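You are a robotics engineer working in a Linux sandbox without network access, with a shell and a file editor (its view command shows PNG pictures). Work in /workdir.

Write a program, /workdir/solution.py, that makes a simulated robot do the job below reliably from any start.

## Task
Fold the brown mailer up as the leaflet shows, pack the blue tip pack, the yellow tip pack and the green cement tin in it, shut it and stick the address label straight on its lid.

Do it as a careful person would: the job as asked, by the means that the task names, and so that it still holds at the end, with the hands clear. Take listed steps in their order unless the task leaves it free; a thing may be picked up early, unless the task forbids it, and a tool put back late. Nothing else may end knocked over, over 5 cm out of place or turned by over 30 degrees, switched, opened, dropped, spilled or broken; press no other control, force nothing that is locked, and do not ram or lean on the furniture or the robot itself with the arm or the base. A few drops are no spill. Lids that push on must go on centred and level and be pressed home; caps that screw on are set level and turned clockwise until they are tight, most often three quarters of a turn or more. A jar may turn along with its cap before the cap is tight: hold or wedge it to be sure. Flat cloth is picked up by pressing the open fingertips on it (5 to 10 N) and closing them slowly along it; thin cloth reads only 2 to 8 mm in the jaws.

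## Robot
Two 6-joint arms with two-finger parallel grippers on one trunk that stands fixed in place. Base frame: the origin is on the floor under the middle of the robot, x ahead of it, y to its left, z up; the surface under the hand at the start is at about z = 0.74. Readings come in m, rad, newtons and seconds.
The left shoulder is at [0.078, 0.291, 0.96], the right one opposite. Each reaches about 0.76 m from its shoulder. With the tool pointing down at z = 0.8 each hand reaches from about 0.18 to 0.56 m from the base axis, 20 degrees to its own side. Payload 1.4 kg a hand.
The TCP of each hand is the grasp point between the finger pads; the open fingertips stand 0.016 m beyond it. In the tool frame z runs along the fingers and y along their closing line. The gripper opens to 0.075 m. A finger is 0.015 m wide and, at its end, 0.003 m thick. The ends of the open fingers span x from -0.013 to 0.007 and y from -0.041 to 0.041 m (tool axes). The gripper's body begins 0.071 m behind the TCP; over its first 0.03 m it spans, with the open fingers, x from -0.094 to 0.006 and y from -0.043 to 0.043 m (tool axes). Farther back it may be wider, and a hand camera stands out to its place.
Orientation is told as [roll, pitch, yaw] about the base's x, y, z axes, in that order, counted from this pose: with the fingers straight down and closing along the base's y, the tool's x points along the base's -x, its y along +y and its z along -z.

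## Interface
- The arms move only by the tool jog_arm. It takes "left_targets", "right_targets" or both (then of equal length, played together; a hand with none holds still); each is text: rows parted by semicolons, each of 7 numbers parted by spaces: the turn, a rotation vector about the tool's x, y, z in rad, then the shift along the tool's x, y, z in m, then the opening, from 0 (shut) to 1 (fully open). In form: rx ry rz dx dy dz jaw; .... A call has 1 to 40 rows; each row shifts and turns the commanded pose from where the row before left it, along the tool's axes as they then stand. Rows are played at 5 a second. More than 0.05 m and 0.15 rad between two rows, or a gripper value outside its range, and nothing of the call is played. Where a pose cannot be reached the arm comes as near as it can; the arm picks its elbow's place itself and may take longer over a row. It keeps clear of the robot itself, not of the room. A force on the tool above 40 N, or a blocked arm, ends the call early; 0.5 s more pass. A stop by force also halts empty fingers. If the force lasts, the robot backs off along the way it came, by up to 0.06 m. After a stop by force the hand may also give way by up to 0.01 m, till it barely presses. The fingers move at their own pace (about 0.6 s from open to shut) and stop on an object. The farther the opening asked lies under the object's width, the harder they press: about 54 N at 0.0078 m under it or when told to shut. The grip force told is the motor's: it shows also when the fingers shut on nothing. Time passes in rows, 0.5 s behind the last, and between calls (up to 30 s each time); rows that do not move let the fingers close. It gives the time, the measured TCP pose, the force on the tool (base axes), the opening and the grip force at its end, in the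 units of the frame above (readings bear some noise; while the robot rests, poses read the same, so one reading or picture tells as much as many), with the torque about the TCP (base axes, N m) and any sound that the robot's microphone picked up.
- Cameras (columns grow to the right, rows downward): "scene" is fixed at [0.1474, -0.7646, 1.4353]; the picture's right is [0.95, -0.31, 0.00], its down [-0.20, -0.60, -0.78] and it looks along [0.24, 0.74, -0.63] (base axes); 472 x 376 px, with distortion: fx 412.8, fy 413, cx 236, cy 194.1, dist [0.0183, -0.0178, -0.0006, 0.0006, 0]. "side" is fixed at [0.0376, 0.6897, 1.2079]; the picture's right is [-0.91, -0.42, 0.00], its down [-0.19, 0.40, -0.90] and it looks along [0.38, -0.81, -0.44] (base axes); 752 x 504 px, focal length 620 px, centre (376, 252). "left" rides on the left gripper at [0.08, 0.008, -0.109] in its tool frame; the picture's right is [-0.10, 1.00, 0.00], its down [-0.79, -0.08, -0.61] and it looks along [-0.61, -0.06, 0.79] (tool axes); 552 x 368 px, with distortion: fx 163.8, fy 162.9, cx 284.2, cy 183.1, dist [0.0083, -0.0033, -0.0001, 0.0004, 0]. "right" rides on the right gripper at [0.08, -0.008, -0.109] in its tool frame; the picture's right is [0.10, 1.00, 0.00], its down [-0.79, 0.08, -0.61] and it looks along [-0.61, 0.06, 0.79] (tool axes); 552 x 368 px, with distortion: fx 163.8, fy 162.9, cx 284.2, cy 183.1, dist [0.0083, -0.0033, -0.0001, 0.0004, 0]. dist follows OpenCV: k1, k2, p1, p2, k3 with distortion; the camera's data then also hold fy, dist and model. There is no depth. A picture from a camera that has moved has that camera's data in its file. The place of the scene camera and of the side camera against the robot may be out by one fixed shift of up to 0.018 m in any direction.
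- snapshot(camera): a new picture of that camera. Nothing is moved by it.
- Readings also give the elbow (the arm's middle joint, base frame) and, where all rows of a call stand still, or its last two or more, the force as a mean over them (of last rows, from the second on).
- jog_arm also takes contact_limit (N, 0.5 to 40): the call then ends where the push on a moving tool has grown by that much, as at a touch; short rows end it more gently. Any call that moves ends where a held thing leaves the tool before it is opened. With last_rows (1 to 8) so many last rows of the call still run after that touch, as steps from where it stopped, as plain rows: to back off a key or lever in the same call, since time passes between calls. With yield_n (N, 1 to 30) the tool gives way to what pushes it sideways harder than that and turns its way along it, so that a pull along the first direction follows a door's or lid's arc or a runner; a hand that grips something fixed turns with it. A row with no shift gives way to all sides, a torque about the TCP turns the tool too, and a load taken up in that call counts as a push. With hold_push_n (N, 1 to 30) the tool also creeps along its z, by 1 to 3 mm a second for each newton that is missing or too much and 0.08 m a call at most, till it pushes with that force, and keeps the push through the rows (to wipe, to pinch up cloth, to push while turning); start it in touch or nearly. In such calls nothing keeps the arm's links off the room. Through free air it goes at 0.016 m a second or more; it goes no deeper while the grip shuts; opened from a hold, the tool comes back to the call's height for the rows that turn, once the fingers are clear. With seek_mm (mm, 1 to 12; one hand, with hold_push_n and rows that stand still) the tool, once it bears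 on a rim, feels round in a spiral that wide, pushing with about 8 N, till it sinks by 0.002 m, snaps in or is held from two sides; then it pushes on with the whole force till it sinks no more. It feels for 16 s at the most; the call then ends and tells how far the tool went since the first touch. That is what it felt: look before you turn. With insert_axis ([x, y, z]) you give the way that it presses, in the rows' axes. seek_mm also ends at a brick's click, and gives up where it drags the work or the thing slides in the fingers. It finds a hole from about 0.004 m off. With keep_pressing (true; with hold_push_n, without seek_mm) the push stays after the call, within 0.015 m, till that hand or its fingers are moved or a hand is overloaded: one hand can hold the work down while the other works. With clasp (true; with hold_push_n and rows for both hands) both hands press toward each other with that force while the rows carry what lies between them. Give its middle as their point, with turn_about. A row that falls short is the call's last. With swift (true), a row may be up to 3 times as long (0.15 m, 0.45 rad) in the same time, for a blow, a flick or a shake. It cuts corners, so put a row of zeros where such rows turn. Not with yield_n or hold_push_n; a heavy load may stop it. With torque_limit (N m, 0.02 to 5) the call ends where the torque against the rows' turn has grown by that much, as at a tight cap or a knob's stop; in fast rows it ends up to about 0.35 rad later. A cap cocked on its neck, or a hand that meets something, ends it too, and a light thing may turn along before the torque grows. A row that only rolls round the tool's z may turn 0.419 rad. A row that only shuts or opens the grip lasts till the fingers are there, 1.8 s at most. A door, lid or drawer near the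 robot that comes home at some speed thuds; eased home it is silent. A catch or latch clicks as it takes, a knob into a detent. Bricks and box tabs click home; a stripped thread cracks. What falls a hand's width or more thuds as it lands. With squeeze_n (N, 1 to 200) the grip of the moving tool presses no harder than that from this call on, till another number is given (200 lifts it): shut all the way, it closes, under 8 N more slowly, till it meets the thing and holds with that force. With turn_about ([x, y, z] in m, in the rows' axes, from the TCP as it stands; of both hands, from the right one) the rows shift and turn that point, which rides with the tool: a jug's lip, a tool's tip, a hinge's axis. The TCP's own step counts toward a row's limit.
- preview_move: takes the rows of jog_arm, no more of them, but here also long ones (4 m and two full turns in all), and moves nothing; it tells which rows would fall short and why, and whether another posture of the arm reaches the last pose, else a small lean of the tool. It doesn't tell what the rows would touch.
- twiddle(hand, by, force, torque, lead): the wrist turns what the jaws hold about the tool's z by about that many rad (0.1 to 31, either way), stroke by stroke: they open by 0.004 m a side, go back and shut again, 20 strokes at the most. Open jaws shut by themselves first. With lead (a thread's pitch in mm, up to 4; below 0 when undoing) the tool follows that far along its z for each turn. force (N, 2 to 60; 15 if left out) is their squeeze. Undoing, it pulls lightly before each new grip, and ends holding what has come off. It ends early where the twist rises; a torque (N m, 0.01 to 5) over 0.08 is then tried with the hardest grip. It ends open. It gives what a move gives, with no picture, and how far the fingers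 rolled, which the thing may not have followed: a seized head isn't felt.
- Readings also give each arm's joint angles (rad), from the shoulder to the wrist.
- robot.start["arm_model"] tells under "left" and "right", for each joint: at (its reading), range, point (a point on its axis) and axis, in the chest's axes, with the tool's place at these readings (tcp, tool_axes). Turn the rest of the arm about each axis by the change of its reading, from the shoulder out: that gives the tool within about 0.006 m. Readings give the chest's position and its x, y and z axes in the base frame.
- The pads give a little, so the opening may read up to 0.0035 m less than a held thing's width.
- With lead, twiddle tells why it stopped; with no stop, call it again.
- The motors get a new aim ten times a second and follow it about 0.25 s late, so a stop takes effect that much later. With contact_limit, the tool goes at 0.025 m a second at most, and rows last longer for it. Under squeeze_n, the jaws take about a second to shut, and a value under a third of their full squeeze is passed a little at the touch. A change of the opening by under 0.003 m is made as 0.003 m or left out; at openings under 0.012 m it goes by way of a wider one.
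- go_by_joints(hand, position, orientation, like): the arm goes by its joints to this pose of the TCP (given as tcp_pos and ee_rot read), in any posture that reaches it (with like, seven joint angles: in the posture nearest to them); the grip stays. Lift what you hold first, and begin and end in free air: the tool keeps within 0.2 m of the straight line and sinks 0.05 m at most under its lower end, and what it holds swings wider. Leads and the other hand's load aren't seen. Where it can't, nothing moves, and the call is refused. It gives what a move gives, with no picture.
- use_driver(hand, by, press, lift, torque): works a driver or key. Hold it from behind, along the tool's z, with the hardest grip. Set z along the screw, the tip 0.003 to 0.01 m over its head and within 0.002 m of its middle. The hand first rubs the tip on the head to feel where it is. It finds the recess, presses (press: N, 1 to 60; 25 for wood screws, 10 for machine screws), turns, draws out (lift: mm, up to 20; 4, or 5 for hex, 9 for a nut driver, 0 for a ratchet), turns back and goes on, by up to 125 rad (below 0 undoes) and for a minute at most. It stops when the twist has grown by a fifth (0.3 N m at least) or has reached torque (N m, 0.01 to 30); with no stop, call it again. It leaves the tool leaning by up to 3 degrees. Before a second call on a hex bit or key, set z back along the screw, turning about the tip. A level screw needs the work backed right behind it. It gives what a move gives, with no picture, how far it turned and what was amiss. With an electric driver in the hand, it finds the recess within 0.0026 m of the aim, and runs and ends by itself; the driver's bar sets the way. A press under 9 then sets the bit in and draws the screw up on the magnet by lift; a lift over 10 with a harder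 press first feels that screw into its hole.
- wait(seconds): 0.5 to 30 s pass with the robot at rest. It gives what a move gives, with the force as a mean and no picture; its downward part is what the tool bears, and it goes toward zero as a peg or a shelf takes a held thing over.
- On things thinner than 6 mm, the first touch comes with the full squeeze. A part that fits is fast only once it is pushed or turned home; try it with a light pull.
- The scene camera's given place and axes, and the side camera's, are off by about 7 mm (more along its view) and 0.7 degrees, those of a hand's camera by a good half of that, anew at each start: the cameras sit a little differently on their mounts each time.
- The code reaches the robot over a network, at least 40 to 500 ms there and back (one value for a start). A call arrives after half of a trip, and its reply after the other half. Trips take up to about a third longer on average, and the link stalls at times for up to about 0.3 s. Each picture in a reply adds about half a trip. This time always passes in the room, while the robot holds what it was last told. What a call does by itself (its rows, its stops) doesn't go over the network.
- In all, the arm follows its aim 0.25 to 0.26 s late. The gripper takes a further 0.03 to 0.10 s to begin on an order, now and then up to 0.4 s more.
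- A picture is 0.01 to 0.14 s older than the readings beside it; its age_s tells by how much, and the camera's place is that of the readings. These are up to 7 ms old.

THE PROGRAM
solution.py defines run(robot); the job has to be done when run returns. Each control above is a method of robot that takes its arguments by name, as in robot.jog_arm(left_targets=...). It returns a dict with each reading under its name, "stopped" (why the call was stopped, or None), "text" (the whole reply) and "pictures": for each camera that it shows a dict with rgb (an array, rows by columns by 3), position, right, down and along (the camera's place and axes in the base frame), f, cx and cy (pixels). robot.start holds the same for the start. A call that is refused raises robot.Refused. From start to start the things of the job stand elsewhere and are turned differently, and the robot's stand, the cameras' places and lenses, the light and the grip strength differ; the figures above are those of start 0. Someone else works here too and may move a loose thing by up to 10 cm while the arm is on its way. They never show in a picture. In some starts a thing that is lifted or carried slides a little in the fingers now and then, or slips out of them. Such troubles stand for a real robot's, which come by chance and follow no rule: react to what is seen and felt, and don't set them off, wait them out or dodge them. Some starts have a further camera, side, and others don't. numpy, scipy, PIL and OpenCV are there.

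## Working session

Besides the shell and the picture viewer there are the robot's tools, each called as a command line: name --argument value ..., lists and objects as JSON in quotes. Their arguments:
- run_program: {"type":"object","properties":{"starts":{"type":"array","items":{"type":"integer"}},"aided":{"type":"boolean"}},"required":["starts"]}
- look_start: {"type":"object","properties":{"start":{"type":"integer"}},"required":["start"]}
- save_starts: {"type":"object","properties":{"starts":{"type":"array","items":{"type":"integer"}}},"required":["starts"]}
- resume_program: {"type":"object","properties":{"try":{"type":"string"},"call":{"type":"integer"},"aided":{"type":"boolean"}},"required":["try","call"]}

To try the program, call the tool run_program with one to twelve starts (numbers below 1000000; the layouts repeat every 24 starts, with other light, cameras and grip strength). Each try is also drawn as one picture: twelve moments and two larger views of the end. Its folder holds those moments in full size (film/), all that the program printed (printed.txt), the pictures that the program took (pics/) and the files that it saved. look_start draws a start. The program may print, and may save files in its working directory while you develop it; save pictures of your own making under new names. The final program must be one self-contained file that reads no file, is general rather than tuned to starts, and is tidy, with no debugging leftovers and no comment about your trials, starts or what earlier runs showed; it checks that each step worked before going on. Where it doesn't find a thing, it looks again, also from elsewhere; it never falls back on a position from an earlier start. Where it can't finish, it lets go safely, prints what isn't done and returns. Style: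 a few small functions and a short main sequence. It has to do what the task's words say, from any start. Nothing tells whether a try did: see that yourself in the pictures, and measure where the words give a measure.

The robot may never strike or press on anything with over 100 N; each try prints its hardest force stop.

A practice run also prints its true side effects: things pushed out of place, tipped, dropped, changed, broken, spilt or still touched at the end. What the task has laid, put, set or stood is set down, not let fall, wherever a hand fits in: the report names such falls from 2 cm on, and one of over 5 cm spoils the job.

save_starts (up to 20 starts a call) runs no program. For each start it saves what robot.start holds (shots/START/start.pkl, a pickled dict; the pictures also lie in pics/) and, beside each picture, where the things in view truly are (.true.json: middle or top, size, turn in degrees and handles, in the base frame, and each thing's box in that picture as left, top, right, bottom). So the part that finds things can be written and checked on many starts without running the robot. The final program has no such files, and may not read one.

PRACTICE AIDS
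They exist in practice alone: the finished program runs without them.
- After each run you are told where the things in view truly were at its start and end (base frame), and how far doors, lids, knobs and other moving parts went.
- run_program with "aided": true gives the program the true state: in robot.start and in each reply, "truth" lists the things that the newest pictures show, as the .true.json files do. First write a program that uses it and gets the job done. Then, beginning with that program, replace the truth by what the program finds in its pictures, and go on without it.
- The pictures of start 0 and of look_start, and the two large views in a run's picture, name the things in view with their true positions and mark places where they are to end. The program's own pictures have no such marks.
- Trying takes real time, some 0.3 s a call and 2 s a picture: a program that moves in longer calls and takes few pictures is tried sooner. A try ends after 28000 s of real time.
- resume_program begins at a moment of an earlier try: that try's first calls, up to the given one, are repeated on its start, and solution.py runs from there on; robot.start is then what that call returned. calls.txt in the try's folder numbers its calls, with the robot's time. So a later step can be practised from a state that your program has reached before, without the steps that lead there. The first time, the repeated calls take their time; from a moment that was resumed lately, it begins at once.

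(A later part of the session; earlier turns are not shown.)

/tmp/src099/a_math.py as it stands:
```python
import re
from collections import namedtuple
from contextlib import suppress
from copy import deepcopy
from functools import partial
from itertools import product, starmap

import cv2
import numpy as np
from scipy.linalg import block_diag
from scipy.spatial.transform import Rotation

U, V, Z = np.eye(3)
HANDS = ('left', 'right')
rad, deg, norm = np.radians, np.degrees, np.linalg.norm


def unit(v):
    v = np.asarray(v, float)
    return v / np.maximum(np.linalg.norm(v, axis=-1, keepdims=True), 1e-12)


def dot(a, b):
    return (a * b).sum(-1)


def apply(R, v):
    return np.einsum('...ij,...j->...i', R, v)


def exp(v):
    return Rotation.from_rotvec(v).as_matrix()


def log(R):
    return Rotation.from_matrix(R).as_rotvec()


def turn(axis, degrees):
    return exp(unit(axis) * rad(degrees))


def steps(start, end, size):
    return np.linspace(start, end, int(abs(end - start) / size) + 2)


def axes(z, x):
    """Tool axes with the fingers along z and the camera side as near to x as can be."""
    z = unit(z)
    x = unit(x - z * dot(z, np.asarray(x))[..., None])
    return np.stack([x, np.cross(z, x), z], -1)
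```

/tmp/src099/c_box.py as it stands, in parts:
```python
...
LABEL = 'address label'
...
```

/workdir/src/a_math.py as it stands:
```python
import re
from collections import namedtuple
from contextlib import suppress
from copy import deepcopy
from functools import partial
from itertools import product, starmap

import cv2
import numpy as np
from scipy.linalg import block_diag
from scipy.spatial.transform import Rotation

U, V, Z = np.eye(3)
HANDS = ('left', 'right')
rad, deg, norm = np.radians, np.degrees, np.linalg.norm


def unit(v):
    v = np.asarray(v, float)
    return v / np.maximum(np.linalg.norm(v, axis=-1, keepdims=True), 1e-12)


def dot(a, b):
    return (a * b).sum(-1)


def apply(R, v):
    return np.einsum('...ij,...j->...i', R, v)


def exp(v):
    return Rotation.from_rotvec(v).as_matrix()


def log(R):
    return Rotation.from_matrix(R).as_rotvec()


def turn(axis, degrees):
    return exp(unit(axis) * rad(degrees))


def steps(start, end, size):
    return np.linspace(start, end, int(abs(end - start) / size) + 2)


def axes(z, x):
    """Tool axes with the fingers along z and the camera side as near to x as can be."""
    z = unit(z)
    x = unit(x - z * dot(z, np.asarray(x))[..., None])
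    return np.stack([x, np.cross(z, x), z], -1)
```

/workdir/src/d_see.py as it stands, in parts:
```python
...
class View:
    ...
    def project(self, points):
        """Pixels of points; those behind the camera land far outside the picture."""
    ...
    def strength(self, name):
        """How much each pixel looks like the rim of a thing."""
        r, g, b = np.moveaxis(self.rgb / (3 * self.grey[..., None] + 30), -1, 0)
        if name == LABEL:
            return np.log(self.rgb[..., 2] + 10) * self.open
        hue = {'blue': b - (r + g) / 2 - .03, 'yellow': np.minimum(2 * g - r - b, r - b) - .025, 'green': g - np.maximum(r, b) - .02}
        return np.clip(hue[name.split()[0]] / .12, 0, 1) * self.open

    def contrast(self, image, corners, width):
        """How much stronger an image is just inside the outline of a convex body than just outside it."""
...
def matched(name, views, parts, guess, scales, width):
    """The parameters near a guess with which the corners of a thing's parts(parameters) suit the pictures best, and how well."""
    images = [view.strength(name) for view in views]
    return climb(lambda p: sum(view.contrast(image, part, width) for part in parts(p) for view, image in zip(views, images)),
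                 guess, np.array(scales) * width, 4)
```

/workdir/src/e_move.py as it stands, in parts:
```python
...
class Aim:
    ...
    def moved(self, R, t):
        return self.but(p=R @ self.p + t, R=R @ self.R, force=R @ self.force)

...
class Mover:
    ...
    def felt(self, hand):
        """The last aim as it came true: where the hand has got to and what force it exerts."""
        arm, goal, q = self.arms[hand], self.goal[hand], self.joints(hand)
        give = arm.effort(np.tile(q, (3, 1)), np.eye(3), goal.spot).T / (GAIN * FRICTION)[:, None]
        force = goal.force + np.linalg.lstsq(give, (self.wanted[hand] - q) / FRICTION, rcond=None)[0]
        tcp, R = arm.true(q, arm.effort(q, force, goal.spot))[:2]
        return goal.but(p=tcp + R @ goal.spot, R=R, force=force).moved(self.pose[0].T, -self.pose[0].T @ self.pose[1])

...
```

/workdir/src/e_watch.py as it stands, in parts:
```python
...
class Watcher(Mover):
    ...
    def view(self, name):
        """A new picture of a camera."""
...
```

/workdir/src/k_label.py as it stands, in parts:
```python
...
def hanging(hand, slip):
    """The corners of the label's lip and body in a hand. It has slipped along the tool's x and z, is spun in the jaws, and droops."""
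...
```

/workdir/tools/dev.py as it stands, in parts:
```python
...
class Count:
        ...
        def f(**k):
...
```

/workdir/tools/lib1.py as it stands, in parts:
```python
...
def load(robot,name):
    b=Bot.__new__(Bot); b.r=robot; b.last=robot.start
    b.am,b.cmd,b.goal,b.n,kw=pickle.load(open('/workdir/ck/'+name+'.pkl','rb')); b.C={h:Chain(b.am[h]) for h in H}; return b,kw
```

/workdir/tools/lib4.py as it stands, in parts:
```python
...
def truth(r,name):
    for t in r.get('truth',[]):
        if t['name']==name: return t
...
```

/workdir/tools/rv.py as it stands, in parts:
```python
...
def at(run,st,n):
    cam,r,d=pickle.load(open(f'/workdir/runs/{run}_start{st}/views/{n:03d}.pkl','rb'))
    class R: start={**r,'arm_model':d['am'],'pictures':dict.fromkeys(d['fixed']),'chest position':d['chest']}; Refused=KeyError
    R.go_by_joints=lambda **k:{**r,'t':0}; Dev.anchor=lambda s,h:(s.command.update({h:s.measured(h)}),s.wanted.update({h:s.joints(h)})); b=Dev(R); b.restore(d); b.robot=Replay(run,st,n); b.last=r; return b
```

```bash
cd /workdir && cat src/e_watch.py; sed -n '1,60p' src/h_fold.py
```

```text
# ---------------------------------------------------------------- keeping track

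SLOTS = {'left': slice(0, 18), 'right': slice(18, 36), 'scene': slice(36, 42), 'side': slice(42, 48)}
POSE, BENDS = slice(48, 51), slice(51, 67)
ARM_DOUBT = np.r_[rad([.35, .35, .4, 2.5, 1.3, 1.2]), .01, .003, .003, rad([.1, .3, .1]), [.004] * 3, rad([.3] * 3)]
ARM_BIAS = np.eye(18)[10] * rad(-.85)
CAMERA_DOUBT = np.r_[[.015] * 3, rad([.8] * 3)]


def placed(x, y, yaw):
    return turn(Z, yaw), np.array([x, y, TABLE])


def separation(a, b):
    return norm((a - b) * [1, 1, rad(.17)], axis=-1)


class Watcher(Mover):
    """Keeps one estimate, with its covariance, of the errors of arms and cameras and of the mailer's place and creases."""

    def __init__(self, robot):
        super().__init__(robot)
        self.state, self.things, self.locked, self.depth = np.zeros(BENDS.stop), {}, {}, .69
        self.arms = {hand: Arm(robot.start['arm_model'][hand], np.array(robot.start['chest position']), self.state[SLOTS[hand]])
                     for hand in HANDS}
        self.fixed = [name for name in ('scene', 'side') if name in robot.start['pictures']]
        self.forget()
        self.resume(*HANDS)

    def forget(self):
        """Sets the estimate back to a flat blank somewhere in front of the robot."""
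        self.angles = dict.fromkeys(CREASES, 0.)
        self.state[:] = np.r_[ARM_BIAS, ARM_BIAS, np.zeros(12), .4, 0, -90, np.zeros(len(CREASES))]
        self.cov = np.diag(np.r_[ARM_DOUBT, ARM_DOUBT, CAMERA_DOUBT, CAMERA_DOUBT, .02, .02, 4, np.ones(len(CREASES))] ** 2)

    @property
    def pose(self):
        return placed(*self.state[POSE])

    def blocks(self):
        """What the hands must keep off: the things found, and all that stands behind the work and beyond the feeder."""
        if LABEL not in self.things:
            return {'unknown': Block(np.array([.6, 0, TABLE]), 0, (.9, 2, .17))}
        label = self.things[LABEL]
        return {**self.things, 'feeder': feeder_under(label), 'leaflet': Block(np.array([self.depth + .2, -.4, TABLE]), 0, (.4, 1.3, .7)),
                'tools': Block(np.array([.6, label.centre[1] - .55, TABLE]), 0, (.9, .8, .18))}

    def view(self, name):
        """A new picture of a camera."""
        picture, rider = self.robot.snapshot(camera=name)['pictures'][name], ()
        if name in HANDS:
            force, spot = self.pose[0] @ self.felt(name).force, self.goal[name].spot
            rider = self.arms[name], self.joints(name), self.arms[name].effort(self.joints(name), force, spot) * self.goal[name].force.any()
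        view = View(name, picture, self.state[SLOTS[name]], *rider)
        view.mask(*map(np.concatenate, zip(*(self.arms[h].balls(self.joints(h), self.width(h)) for h in HANDS))))
        return view

    def rows(self, view, solid):
        """The rim points of a view, and how they move across the rim with the state and with the camera's jitter."""
        panels, points, out = view.rim(solid)
        pixels, normals, pulls = view.across(points, out)
        by_state, by_jitter = np.zeros((len(points), len(self.state))), -np.c_[pulls, np.cross(points - view.position, pulls)]
        by_state[:, SLOTS[view.name]] = by_jitter @ view.errors
        by_state[:, POSE] = np.c_[pulls[:, :2], rad(np.cross(points - self.pose[1], pulls)[:, 2])]
        by_state[:, BENDS] = solid.leverage(panels, points, pulls)
        return pixels, normals, norm(pulls, axis=1), by_state, by_jitter

    def refine(self, views, reaches=(2, 1, .5, .2, 0)):
        """Draws the estimate to the card's edges in the pictures. Gives the share of the edges that it has met."""
        self.state[BENDS] = [self.angles[name] for name in CREASES]
        prior, n = self.state.copy(), len(self.state)
        information = block_diag(np.linalg.inv(self.cov), *(np.diag(view.wobble ** -2) for view in views))
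        for view in views:
            view.errors = view.sensitivity()
        for reach in reaches:
            solid, parts = Solid(self.pose, self.angles), []
            for k, view in enumerate(views):
                pixels, normals, zoom, by_state, by_jitter = self.rows(view, solid)
                if len(pixels):
                    noise = np.hypot(.35, .0005 * zoom)
                    window = np.clip(reach * np.sqrt(dot(by_state @ self.cov, by_state)), 1.5 + 2 * noise, 30)
                    parts.append((np.c_[by_state, np.kron(np.eye(len(views))[k], by_jitter)], view.card_edges(pixels, normals, window),
                                  np.minimum(zoom / 1000, 1) / 3 / np.maximum(noise, window / 8) ** 2, np.maximum(noise, window / 4), noise))
            if not parts:
                return 0
            J, gaps, weights, scales, noise = map(np.concatenate, zip(*parts))
            met = np.isfinite(gaps)
            step, known, left = robust_fit(J[met], gaps[met], weights[met], scales[met], information,
                                           np.r_[prior - self.state, -np.ravel([view.jitter for view in views])])
            self.state += step[:n]
            self.angles.update(zip(CREASES, self.state[BENDS]))
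            for view, change in zip(views, step[n:].reshape(-1, 6)):
                view.jitter += change
                view.locate()
        self.cov = np.linalg.inv(known)[:n, :n]
        self.trace('count', len(gaps))
        return (abs(left) < 2.5 * noise[met]).sum() / max(len(gaps), 30)

    def unsettle(self, shift, spin, **bends):
        """Forgets the creases' old doubts, and allows for a slide of the mailer."""
        self.cov[BENDS], self.cov[:, BENDS] = 0, 0
        self.angles.update(self.locked)
        bends.update(dict.fromkeys(self.locked, .3))
        self.cov[BENDS, BENDS] = np.diag([bends.get(name, np.clip(abs(self.angles[name]) / 4, .7, 2.5)) ** 2 for name in CREASES])
        self.cov[POSE, POSE] += np.diag([shift, shift, spin]) ** 2

    def overlap(self, views, place=None, **angles):
        solid = Solid(self.pose if place is None else placed(*place), {**self.angles, **angles})
        return sum(view.overlap(solid) for view in views)

    def sight_fingers(self, views):
        """Places a hand's camera against its own open fingers, as these pictures show them."""
        view = views[0]
        tcp, T = view.arm.true(view.q)[:2]
        H = np.zeros((3, len(self.state)))
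        H[:, SLOTS[view.name]][:, 12:] = -np.c_[np.eye(3), np.cross(np.eye(3), (tcp - view.position) @ T).T]
        gain = self.cov @ H.T @ np.linalg.inv(H @ self.cov @ H.T + np.eye(3) * .0006 ** 2)
        self.state += gain @ np.median([view.finger_shift() for view in views], 0)
        self.cov -= gain @ H @ self.cov
        for view in views:
            view.locate()

    def scan(self, views, spans):
        """Sets each of some creases to the angle within its span that suits the pictures best."""
        for name, span in spans.items():
            marks, expected = steps(*span, 5), self.angles[name]
            scores = [self.overlap(views, **{name: a}) - 2 * np.sqrt(abs(a - expected)) for a in (expected, *marks)]
            self.angles[name] = (expected, *marks)[np.argmax(scores)]

    def search(self, views, spins=(-20, 0, 20)):
        """Finds the mailer anew, around the place where it was thought to be."""
        seeds = self.state[POSE] + list(product((-.07, 0, .07), (-.07, 0, .07), spins))
        seeds = sorted(seeds, key=partial(self.overlap, views))[-3:]
        place = max((climb(partial(self.overlap, views), seed, [.03, .03, 10], 4) for seed in seeds), key=lambda found: found[1])[0]
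        self.state[POSE] = place
        self.unsettle(.006, 2)

    def look(self, *names, spans=None):
        """Brings the estimate up to date with new pictures; if they do not fit, with all fixed cameras and then by a search.
        Gives how far the mailer was from its expected place."""
        prior, found = deepcopy((self.state, self.cov, self.angles)), []
        for effort in range(3):
            self.state[:], self.cov, self.angles = deepcopy(prior)
            if effort < 2:
                views = [self.view(name) for name in dict.fromkeys([*names, *self.fixed * effort])]
            else:
                self.search(views)
            self.scan(views, spans or {})
            self.unsettle(.004, 1.5, **dict.fromkeys(spans or {}, 5))
            found.append((self.refine(views), deepcopy((self.state, self.cov, self.angles))))
            if found[-1][0] > .65:
                break
        met, estimate = max(found, key=lambda fit: fit[0])
        self.state[:], self.cov, self.angles = estimate if met > .4 else prior
        if met < .7:
            self.state[:POSE.start], self.cov = prior[0][:POSE.start], prior[1]
        self.trace('look', views, met)
        if met <= .4:
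            raise Failed('the mailer is not to be made out')
        return separation(self.state[POSE], prior[0][POSE])

    def spot(self, name, views, within=1.):
        """A thing's rough place, from the pictures laid out on a level plane through it; None if it does not show.
        The smaller within is, the more closely it has to be at its last known place."""
        thing, cell = Block(Z * (TABLE + (FEEDER[2] if name == LABEL else SIZES[name][2] * .7)), 0, (*SIZES[name][:2], 1)), .003
        xs, ys = np.arange(.1 if name == LABEL else .17, .9, cell), np.arange(*(-.65, -.05) if name == LABEL else (-.25, .6), cell)
        ground = xs[:, None, None] * U + ys[:, None] * V + thing.centre
        layers = np.array([sample(view.strength(name), view.project(ground)) for view in views])
        seen = np.isfinite(layers).sum(0)
        plan = np.nansum(layers, 0) / np.maximum(seen, 1)
        plan = np.where(seen > 0, plan, np.median(plan[seen > 0]) if seen.any() else 0).astype(np.float32)
        patch = np.arange(-35, 36)[:, None, None] * cell * U + np.arange(-35, 36)[:, None] * cell * V + thing.centre
        found, odds = [], 0
        if name in self.things:
            away = norm((ground - self.things[name].centre)[..., :2], axis=-1)
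            odds = .08 * np.exp(-(away / .015) ** 2) - .25 * (away / within) ** 2
        for yaw in range(-140, -39, 5) if name == LABEL else [0] if name == TIN else range(0, 180, 10):
            gap = thing._replace(yaw=yaw).gaps(patch)
            rim, rest = abs(gap + .002) < .005, ((gap > .012) & (gap < .022)) | ((gap < -.014) & (name != TIN))
            if name == LABEL:
                rim, rest = gap < 0, (gap > .003) & (feeder_under(thing._replace(yaw=yaw)).gaps(patch - Z * .03) < 0)
            scores = cv2.filter2D(plan, -1, (rim / rim.sum() - rest / rest.sum()).astype(np.float32)) + odds
            i, j = np.unravel_index(scores.argmax(), scores.shape)
            found.append((scores[i, j], xs[i], ys[j], yaw))
        score, *place = max(found)
        self.trace('spot', name, score)
        return place if score > (.35 if name == LABEL else .15) else None

    def find(self, name, views, near=None):
        """Finds a thing in the pictures; a view from near by has the last word on its place."""
        place = self.spot(name, views, .15 if name == LABEL else 1)
        if place is None:
            raise Failed(f'the {name} is not to be seen')
        thing = Block(Z * (TABLE + (FEEDER[2] if name == LABEL else SIZES[name][2] / 2)), 0, SIZES[name])
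        for width, chosen in (.005, views), (.0025, views), (.0015, [near] if near else views):
            place = matched(name, chosen, lambda p: [thing.moved(*p).corners()], place, [1, 1, 1000 * (name != TIN)], width)[0]
        self.things[name] = thing.moved(*place)
        self.trace('found', name)


# ---------------------------------------------------------------- folding

BEHIND = .017
ON_BASE = [(abs(u) * 2, (u, v)) for u, v in product((-.06, -.03, 0, .03, .06), (-.02, .01, .04))]
ON_BACK = [(abs(u) * 2, (u, .1)) for u in (-.06, -.04, -.02, 0, .02, .04, .06)]
NEAR_FRONT = [(abs(u + .03) * 2, (u, v)) for u, v in product((-.07, -.05, -.03), (-.035, -.015))]
NEAR_BACK = [(abs(u) * 2 + (v < .06) * .05, (u, v)) for u, v in product((-.07, -.05, -.03, 0, .03, .05, .07), (.035, .09))]
AROUND_BACK = [(abs(u) * 2 + .1, (u, v)) for u, v in product((-.06, -.04, .04, .06), (-.01, .15, .19))]
MIDDLE = [(abs(u) * 2 + abs(v) * 3, (u, v)) for u, v in product((-.06, -.03, 0, .03, .06), (0, .02))]


def pad_on(name, angles, along, flip, tilt, angle, lean, depth=0., jaw=.03):
    """The pad of the rear finger behind a flap's free edge, its tip reaching by depth past that edge."""
    hinge, axis, way, up = crease(name, angles, 0)
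    out, face = crease(name, angles, angle)[2:]
    leaning = turn(-axis, lean)
    R = leaning @ turn(way, tilt) @ axes(-up, axis * flip)
    corner = TIP - .006 * U * np.sign(np.round(R[:, 0] @ leaning @ up, 3))
    down = -leaning @ up if face @ leaning @ up > 0 else -out
    edge = hinge + axis * along + out * PANELS[name].reach() - face * CARD / 2
    return Aim(edge + depth * down, R, jaw, point=corner, finger=np.sign(R[:, 1] @ way))


def pads_along(name, angles, alongs, fuss=1):
    """Places along a flap's edge and turns of the hand, with their costs."""
    return [(cost + fuss * abs(tilt) / 300, partial(pad_on, name, dict(angles), along, flip, tilt))
            for (cost, along), flip, tilt in product(alongs, (1, -1), (0, -12, 12, -24, 24, -36, 36))]


def sweeping(pad, angle, lean=25):
    """A pad on the back of a flap that stands at this angle."""
    aim = pad(angle, np.interp(angle, [15, 60, 120, 165], [lean, 20, 5, 3]), .013)
    return aim.by(Z * max(.002 - aim.p[2], 0))


def pinch_on(name, point, inward, flip, slant, angles):
    """Shut fingertips at a point of a panel, given on the flat blank; they point inward, turned by slant."""
    R, t = fold(angles)[name]
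    return Aim(R @ [*point, CARD / 2] + t, R @ turn(Z, slant) @ axes(inward, np.cross(Z, inward) * flip))


def swung(grip, angle, weight=6):
    """A grip on a back ear, given for the upright wall, with the wall at this angle; it presses the base down."""
    aim = grip.turned(PANELS['back'].hinge, U, angle - 90)
    moment = np.interp(angle, [0, 15, 35], [0, .36, .22])
    under = np.array([aim.p[0], PANELS['back'].hinge[1] - moment / weight, aim.p[2]])
    return aim.on(aim.R.T @ (under - aim.tcp)).but(force=-weight * Z)


class Folder(Placer):
    def pry(self, hand, name, alongs, spots, angle):
        """Lifts a flap off the table by the friction of a pad on its edge, until its crease takes a set."""
        def at(pad, a):
            way, face = crease(name, flat, a)[2:]
            return pad(a, 5 - .3 * a, jaw=.045).but(force=(-way + .3 * face * min(1, a / 14)) * push)
        flat, push = {}, 6.5
        pads, out = pads_along(name, flat, alongs, 6), crease(name, flat, 0)[2]
        pad = pads[self.team(hand, [(cost, [at(pad, 0), at(pad, angle)]) for cost, pad in pads],
```

```bash
cd /workdir && sed -n '/^def climb/,/^class View/p' src/d_see.py | head -40; sed -n '/^def matched/,$p' src/d_see.py; grep -n "def climb" -A16 src/a_math.py; for s in 66 67 68 69 70 71 72 73 74 76; do echo $s $(grep -h "  lift \|  slip \|  label " runs/127_start$s/log.txt | tail -3 | tr '\n' ' '); done; cat tools/sum.py | head -30
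```

```text
def climb(score, start, strides, rounds):
    """A pattern search for a higher score, with strides that halve from round to round."""
    best, top = np.array(start, float), score(np.array(start, float))
    for moves in (np.vstack([np.diag(strides), -np.diag(strides)]) / 2 ** k for k in range(rounds)):
        for _ in range(8):
            scores = [score(best + move) for move in moves]
            if max(scores) <= top:
                break
            best, top = best + moves[np.argmax(scores)], max(scores)
    return best, top


def matched(name, views, parts, guess, scales, width):
    """The parameters near a guess with which the corners of a thing's parts(parameters) suit the pictures best, and how well."""
    images = [view.strength(name) for view in views]
    return climb(lambda p: sum(view.contrast(image, part, width) for part in parts(p) for view, image in zip(views, images)),
                 guess, np.array(scales) * width, 4)
def matched(name, views, parts, guess, scales, width):
    """The parameters near a guess with which the corners of a thing's parts(parameters) suit the pictures best, and how well."""
    images = [view.strength(name) for view in views]
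    return climb(lambda p: sum(view.contrast(image, part, width) for part in parts(p) for view, image in zip(views, images)),
                 guess, np.array(scales) * width, 4)
66 lift -1 25 slip [-1.25 7.06 -4.16 22.07] 1177.877 label [18.3 -4.1 2.2] 2330.3838
67 lift -1 25 slip [ 1.12 -3.62 -0.6 9.35] 1419.2596 label [20.8 3.4 -0.9] 2414.2275
68 lift 1 25 slip [ 0.5 -5.81 -0.08 11.8 ] 1951.652 label [18.7 0. 0. ] 2662.0012
69 lift -1 80 slip [ 1.88 -7.94 0.34 10.21] 1766.7919 label [22.6 3.9 0. ] 2859.3208
70 lift 1 35 slip [-0.88 -4.94 0.23 11.56] 1722.3479 label [18.5 -1.9 1.1] 2606.8257
71 lift -1 65 slip [ 2.31 -0.31 1.73 11.15] 1825.2368 label [19.6 -1.7 -0.9] 2019.638
72 lift 1 70 slip [ 1. -6.56 0.34 11.82] 1733.426 label [20.2 3. -0.2] 2499.7886
73 lift -1 55 slip [ 1.56 1.25 -4.76 21.89] 1140.7144 label [20.2 -7.1 2.4] 2349.9924
74 lift 1 30 slip [ 1.25 -3. -0.23 16.41] 994.24207 label [20. -0.8 0. ] 2720.0508
76 lift 1 65 slip [-4.56 4.19 -1.76 22.19] 809.51245 label [22.2 -9. -0.9] 2729.8792
import sys,glob,re
for f in sorted(glob.glob(f'/workdir/runs/{sys.argv[1]}_start*/log.txt'),key=lambda f:int(f.split('start')[1].split('/')[0])):
    out=[];st='';q=[]
    for l in open(f):
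        w=l.split()
        if w[0]=='==': st=w[1]
        elif w[0] in('FAILED','DONE','GAVE','STOP','REFUSED','astray'): out.append('@'+st+' '+' '.join(w).replace('FAILED ','F').replace('a move was cut short: ','')[:70])
        elif w[0]=='NOTE' and 'click' not in l and 'left the tool' not in l: out.append('@'+st+' N'+' '.join(w[1:])[:110])
        elif w[0]=='look' and float(w[3][1:])<.6: q.append(st)
    print(f.split('/')[-2],'; '.join(out),('| low q at '+','.join(dict.fromkeys(q))) if q else '')
```

```bash
cd /workdir && cat tools/rv.py; grep -n "def view" -B1 -A14 tools/dev.py | head -50; for s in 66 73 76 74; do grep -B3 -A3 "  slip " runs/127_start$s/log.txt | cut -c1-100; done
```

```text
import sys,pickle,glob,json,time,os,io
for f in sorted(glob.glob('/workdir/src/[a-z]_*.py'))+['/workdir/tools/dev.py']: exec(compile(open(f).read(),f,'exec'))
src=open('/workdir/tools/load.py').read(); exec(src[src.index('def draw'):])
LOG[0]=sys.stdout
class Replay:
    Refused=KeyError
    def __init__(s,run,st,n): s.dir=f'/workdir/runs/{run}_start{st}/views/'; s.n=n-1; s.truth=s.old={}
    def snapshot(s,camera):
        while True:
            s.n+=1; cam,r,d=pickle.load(open(s.dir+'%03d.pkl'%s.n,'rb'))
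            if cam==camera: break
        p=r['pictures'][cam]; s.truth.update({t['name']:t for t in r.get('truth',[])}); return {'pictures':{cam:{**p,'rgb':cv2.imdecode(p['rgb'],1)}}}
def at(run,st,n):
    cam,r,d=pickle.load(open(f'/workdir/runs/{run}_start{st}/views/{n:03d}.pkl','rb'))
    class R: start={**r,'arm_model':d['am'],'pictures':dict.fromkeys(d['fixed']),'chest position':d['chest']}; Refused=KeyError
    R.go_by_joints=lambda **k:{**r,'t':0}; Dev.anchor=lambda s,h:(s.command.update({h:s.measured(h)}),s.wanted.update({h:s.joints(h)})); b=Dev(R); b.restore(d); b.robot=Replay(run,st,n); b.last=r; return b
  pair 4 79 0.41 [4 52 11 114] 0.73 [95 172 5 176] [23]
  look 614 r q0.97 n119 [430 1] -55.6 err[1 -1] 0.0 
  pair 114 0 0.50 [181 128 88 268] 0.55 [88 128 12 169] [38]
  slip [-1.25  7.06 -4.16 22.07] 1177.877
  look 620 l q0.93 n108 [428 0] -55.6 err[0 -1] 0.0 
  snap 622 laid r [21 -38 86] d[1 0 -1] F[0 0 0] w0.4 | [445 -11 827] -52 tilt3
  snap 626 free r [20 -87 89] d[1 2 -2] F[1 -3 3] w11.8 | [442 -14 816] -53 tilt2
  pair 4 77 0.37 [4 55 11 192] 0.75 [95 166 6 132] [25]
  look 650 r q0.96 n119 [429 0] -52.7  
  pair 114 0 0.51 [182 130 89 224] 0.59 [88 127 12 192] [41]
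  slip [ 1.56  1.25 -4.76 21.89] 1140.7144
  look 656 l q0.97 n140 [428 -1] -52.8  
  snap 658 laid r [22 -39 87] d[2 -1 0] F[-1 1 -1] w0.4 | [444 -14 827] -50 tilt2
  snap 662 free r [22 -84 87] d[1 0 0] F[0 0 0] w12.5 | [441 -17 816] -50 tilt2
  anchor 558 right [0 0 0] 1.5
  look 560 r q0.92 n77 [412 -4] -90.6 err[2 -3] -0.6 
  pair 28 0 0.22 [224 207 122 171] 0.85 [89 109 12 250] [21]
  slip [-4.56  4.19 -1.76 22.19] 809.51245
  look 566 l q0.91 n70 [409 -2] -90.6 err[-1 -1] -0.5 
  snap 568 laid r [20 -40 85] d[0 -2 -1] F[0 1 0] w0.2 | [402 -21 827] -91 tilt2
  snap 572 free r [26 -87 87] d[2 0 -2] F[0 -1 1] w12.2 | [398 -20 815] -92 tilt2
  pair 28 0 0.29 [224 209 123 146] 0.83 [89 106 12 235] [26]
  astray 606 l [18 18 133] d[2 2 3] F[1 0 -1] w74.9 | [411 -3 741] -89 tilt0 
  anchor 608 left [0 -1 1] 1.4
  slip [ 1.25 -3.   -0.23 16.41] 994.24207
  look 614 l q0.95 n99 [409 -2] -89.1 err[-1 2] 0.6 
  snap 616 laid r [21 -38 90] d[1 0 4] F[0 1 0] w0.3 | [415 -23 825] -89 tilt2
  snap 620 free r [18 -81 84] d[-1 0 0] F[0 0 0] w12.2 | [411 -23 815] -89 tilt2
```

```bash
cd /workdir && cat > /tmp/t.py <<'E'
exec(open('/workdir/tools/rv.py').read())
import re
ims=[]
for st in 66,73,76,74,67,68,71:
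    L=open(f'/workdir/runs/127_start{st}/log.txt').read().split('\n'); k=max(i for i,l in enumerate(L) if l.startswith('  slip')); n=int(L[k+1].split()[1])
    fs=[int(f[-7:-4]) for f in sorted(glob.glob(f'/workdir/runs/127_start{st}/views/*.pkl'))]
    prev=[f for f in fs if f<n]
    n0=max(f for f in prev if pickle.load(open(f'/workdir/runs/127_start{st}/views/{f:03d}.pkl','rb'))[0]=='left')
    b=at(127,st,n0); b.arms['right'].load=np.zeros((0,4))
    views=[b.view(c) for c in ('left',*b.fixed)]; hand=b.felt('right').moved(*b.pose)
    res=[]
    for z,spin,droop in product((-.005,),(-12,0,12),(11,)):
        s=[0,z,spin,droop]
        for w in .005,.0025,.0015: s,sc=matched(LABEL,views,partial(hanging,hand),s,[1,1,600,600],w)
        res.append((sc,s))
    sc,s=max(res,key=lambda x:x[0]); T=b.robot.truth.get('address label')
    print(st,L[k],'->',np.round(s*[1e3,1e3,1,1],1),round(sc),[round(sum(v.contrast(v.strength(LABEL),p,.0015) for p in hanging(hand,s))) for v in views], 'centre err',np.round((hanging(hand,s)[1].mean(0)-T['centre'])*1e3) if T else '')
    im=np.ascontiguousarray(np.clip(views[0].rgb,0,255).astype(np.uint8)[...,::-1])
    im=cv2.resize(im,None,fx=2,fy=2,interpolation=cv2.INTER_CUBIC)
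    for part in hanging(hand,s):
        px=views[0].project(part[[0,1,3,2]]); cv2.polylines(im,[np.int32(px*2+.5)],True,(0,0,255))
    c=np.int32(views[0].project(hanging(hand,s)[1].mean(0)[None])[0]*2); ims.append(cv2.getRectSubPix(im,(370,300),tuple(map(float,c))))
cv2.imwrite('/workdir/v/m.png',np.hstack(ims[:4]))
E
python3 /tmp/t.py 2>&1 | tail -12
```

```text
66   slip [-1.25  7.06 -4.16 22.07] 1177.877 -> [ 0.4 -2.3  0.6  9.2] 1136 [1206, 0, -70] centre err [ 0.  5. -8.]
73   slip [ 1.56  1.25 -4.76 21.89] 1140.7144 -> [ 1.5 -7.9 -0.8  8.8] 1212 [1210, 45, -43] centre err [ 4.  5. -8.]
76   slip [-4.56  4.19 -1.76 22.19] 809.51245 -> [ -3.8 -11.6  -0.3   9.3] 1167 [841, 184, 141] centre err [11. -2. -5.]
74   slip [ 1.25 -3.   -0.23 16.41] 994.24207 -> [ 0.5 -3.1 -0.2 16.2] 989 [680, -5, 313] centre err [  8.  -0. -12.]
67   slip [ 1.12 -3.62 -0.6   9.35] 1419.2596 -> [ 0.1 -3.4 -0.1  9.4] 1409 [1416, -26, 19] centre err [ 6. 12. -8.]
68   slip [ 0.5  -5.81 -0.08 11.8 ] 1951.652 -> [ 0.6 -6.6  0.1 11.6] 2022 [1095, 307, 620] centre err [17.  0. -7.]
71   slip [ 2.31 -0.31  1.73 11.15] 1825.2368 -> [ 3.1 -1.   1.3 10.4] 1846 [1295, -87, 637] centre err [ 5. 11. -9.]
```

View /workdir/v/m.png

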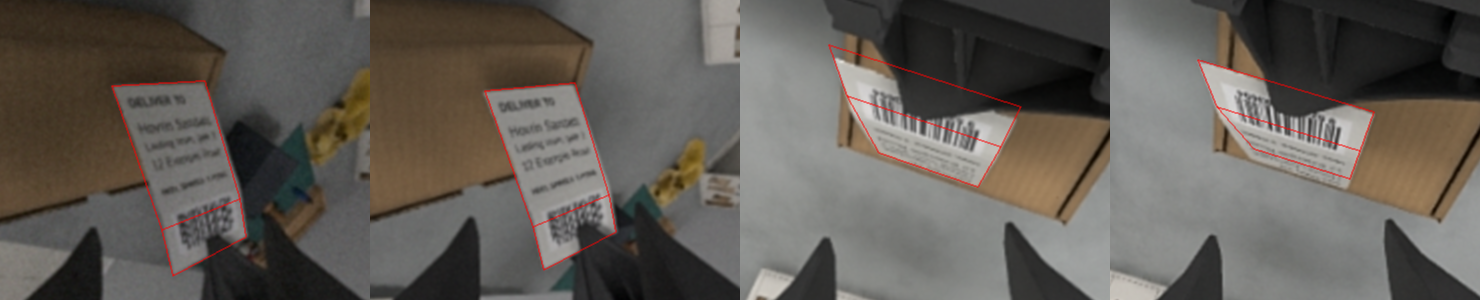

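```bash
cd /workdir && sed -i 's/for st in 66,73,76,74,67,68,71:/for st in 66,73,76,74,67,68,71,69,70,72:/; s/\[1,1,600,600\]/[1,1,600,0]/' /tmp/t.py && python3 /tmp/t.py 2>&1 | tail -12 | cut -c1-110
```

```text
66   slip [-1.25  7.06 -4.16 22.07] 1177.877 -> [-0.6 -1.2  0.2 11. ] 885 [1323, 0, -438] centre err [  1.   3
73   slip [ 1.56  1.25 -4.76 21.89] 1140.7144 -> [ 0.4 -6.6 -0.8 11. ] 965 [1228, 56, -319] centre err [  4.  
76   slip [-4.56  4.19 -1.76 22.19] 809.51245 -> [-3.8 -4.7 -0.5 11. ] 1078 [853, 227, -2] centre err [ 15.  -
74   slip [ 1.25 -3.   -0.23 16.41] 994.24207 -> [ 0.8 -3.1  0.2 11. ] 963 [996, 140, -172] centre err [11. -1
67   slip [ 1.12 -3.62 -0.6   9.35] 1419.2596 -> [ 0.2 -2.7 -1.1 11. ] 1132 [1505, -71, -302] centre err [ 7. 
68   slip [ 0.5  -5.81 -0.08 11.8 ] 1951.652 -> [ 0.6 -7.7  0.1 11. ] 1932 [1076, 296, 561] centre err [17.  0
71   slip [ 2.31 -0.31  1.73 11.15] 1825.2368 -> [ 2.6 -0.6  1.2 11. ] 1865 [1255, -113, 723] centre err [  6.
69   slip [ 1.88 -7.94  0.34 10.21] 1766.7919 -> [ 1.  -7.1 -0.  11. ] 1616 [1712, 73, -169] centre err [12.  
70   slip [-0.88 -4.94  0.23 11.56] 1722.3479 -> [-2.2 -7.5 -0.8 11. ] 1671 [1102, 299, 269] centre err [18.  
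72   slip [ 1.   -6.56  0.34 11.82] 1733.426 -> [ 0.  -5.4 -0.7 11. ] 2709 [2514, 36, 158] centre err [18. -2.
```

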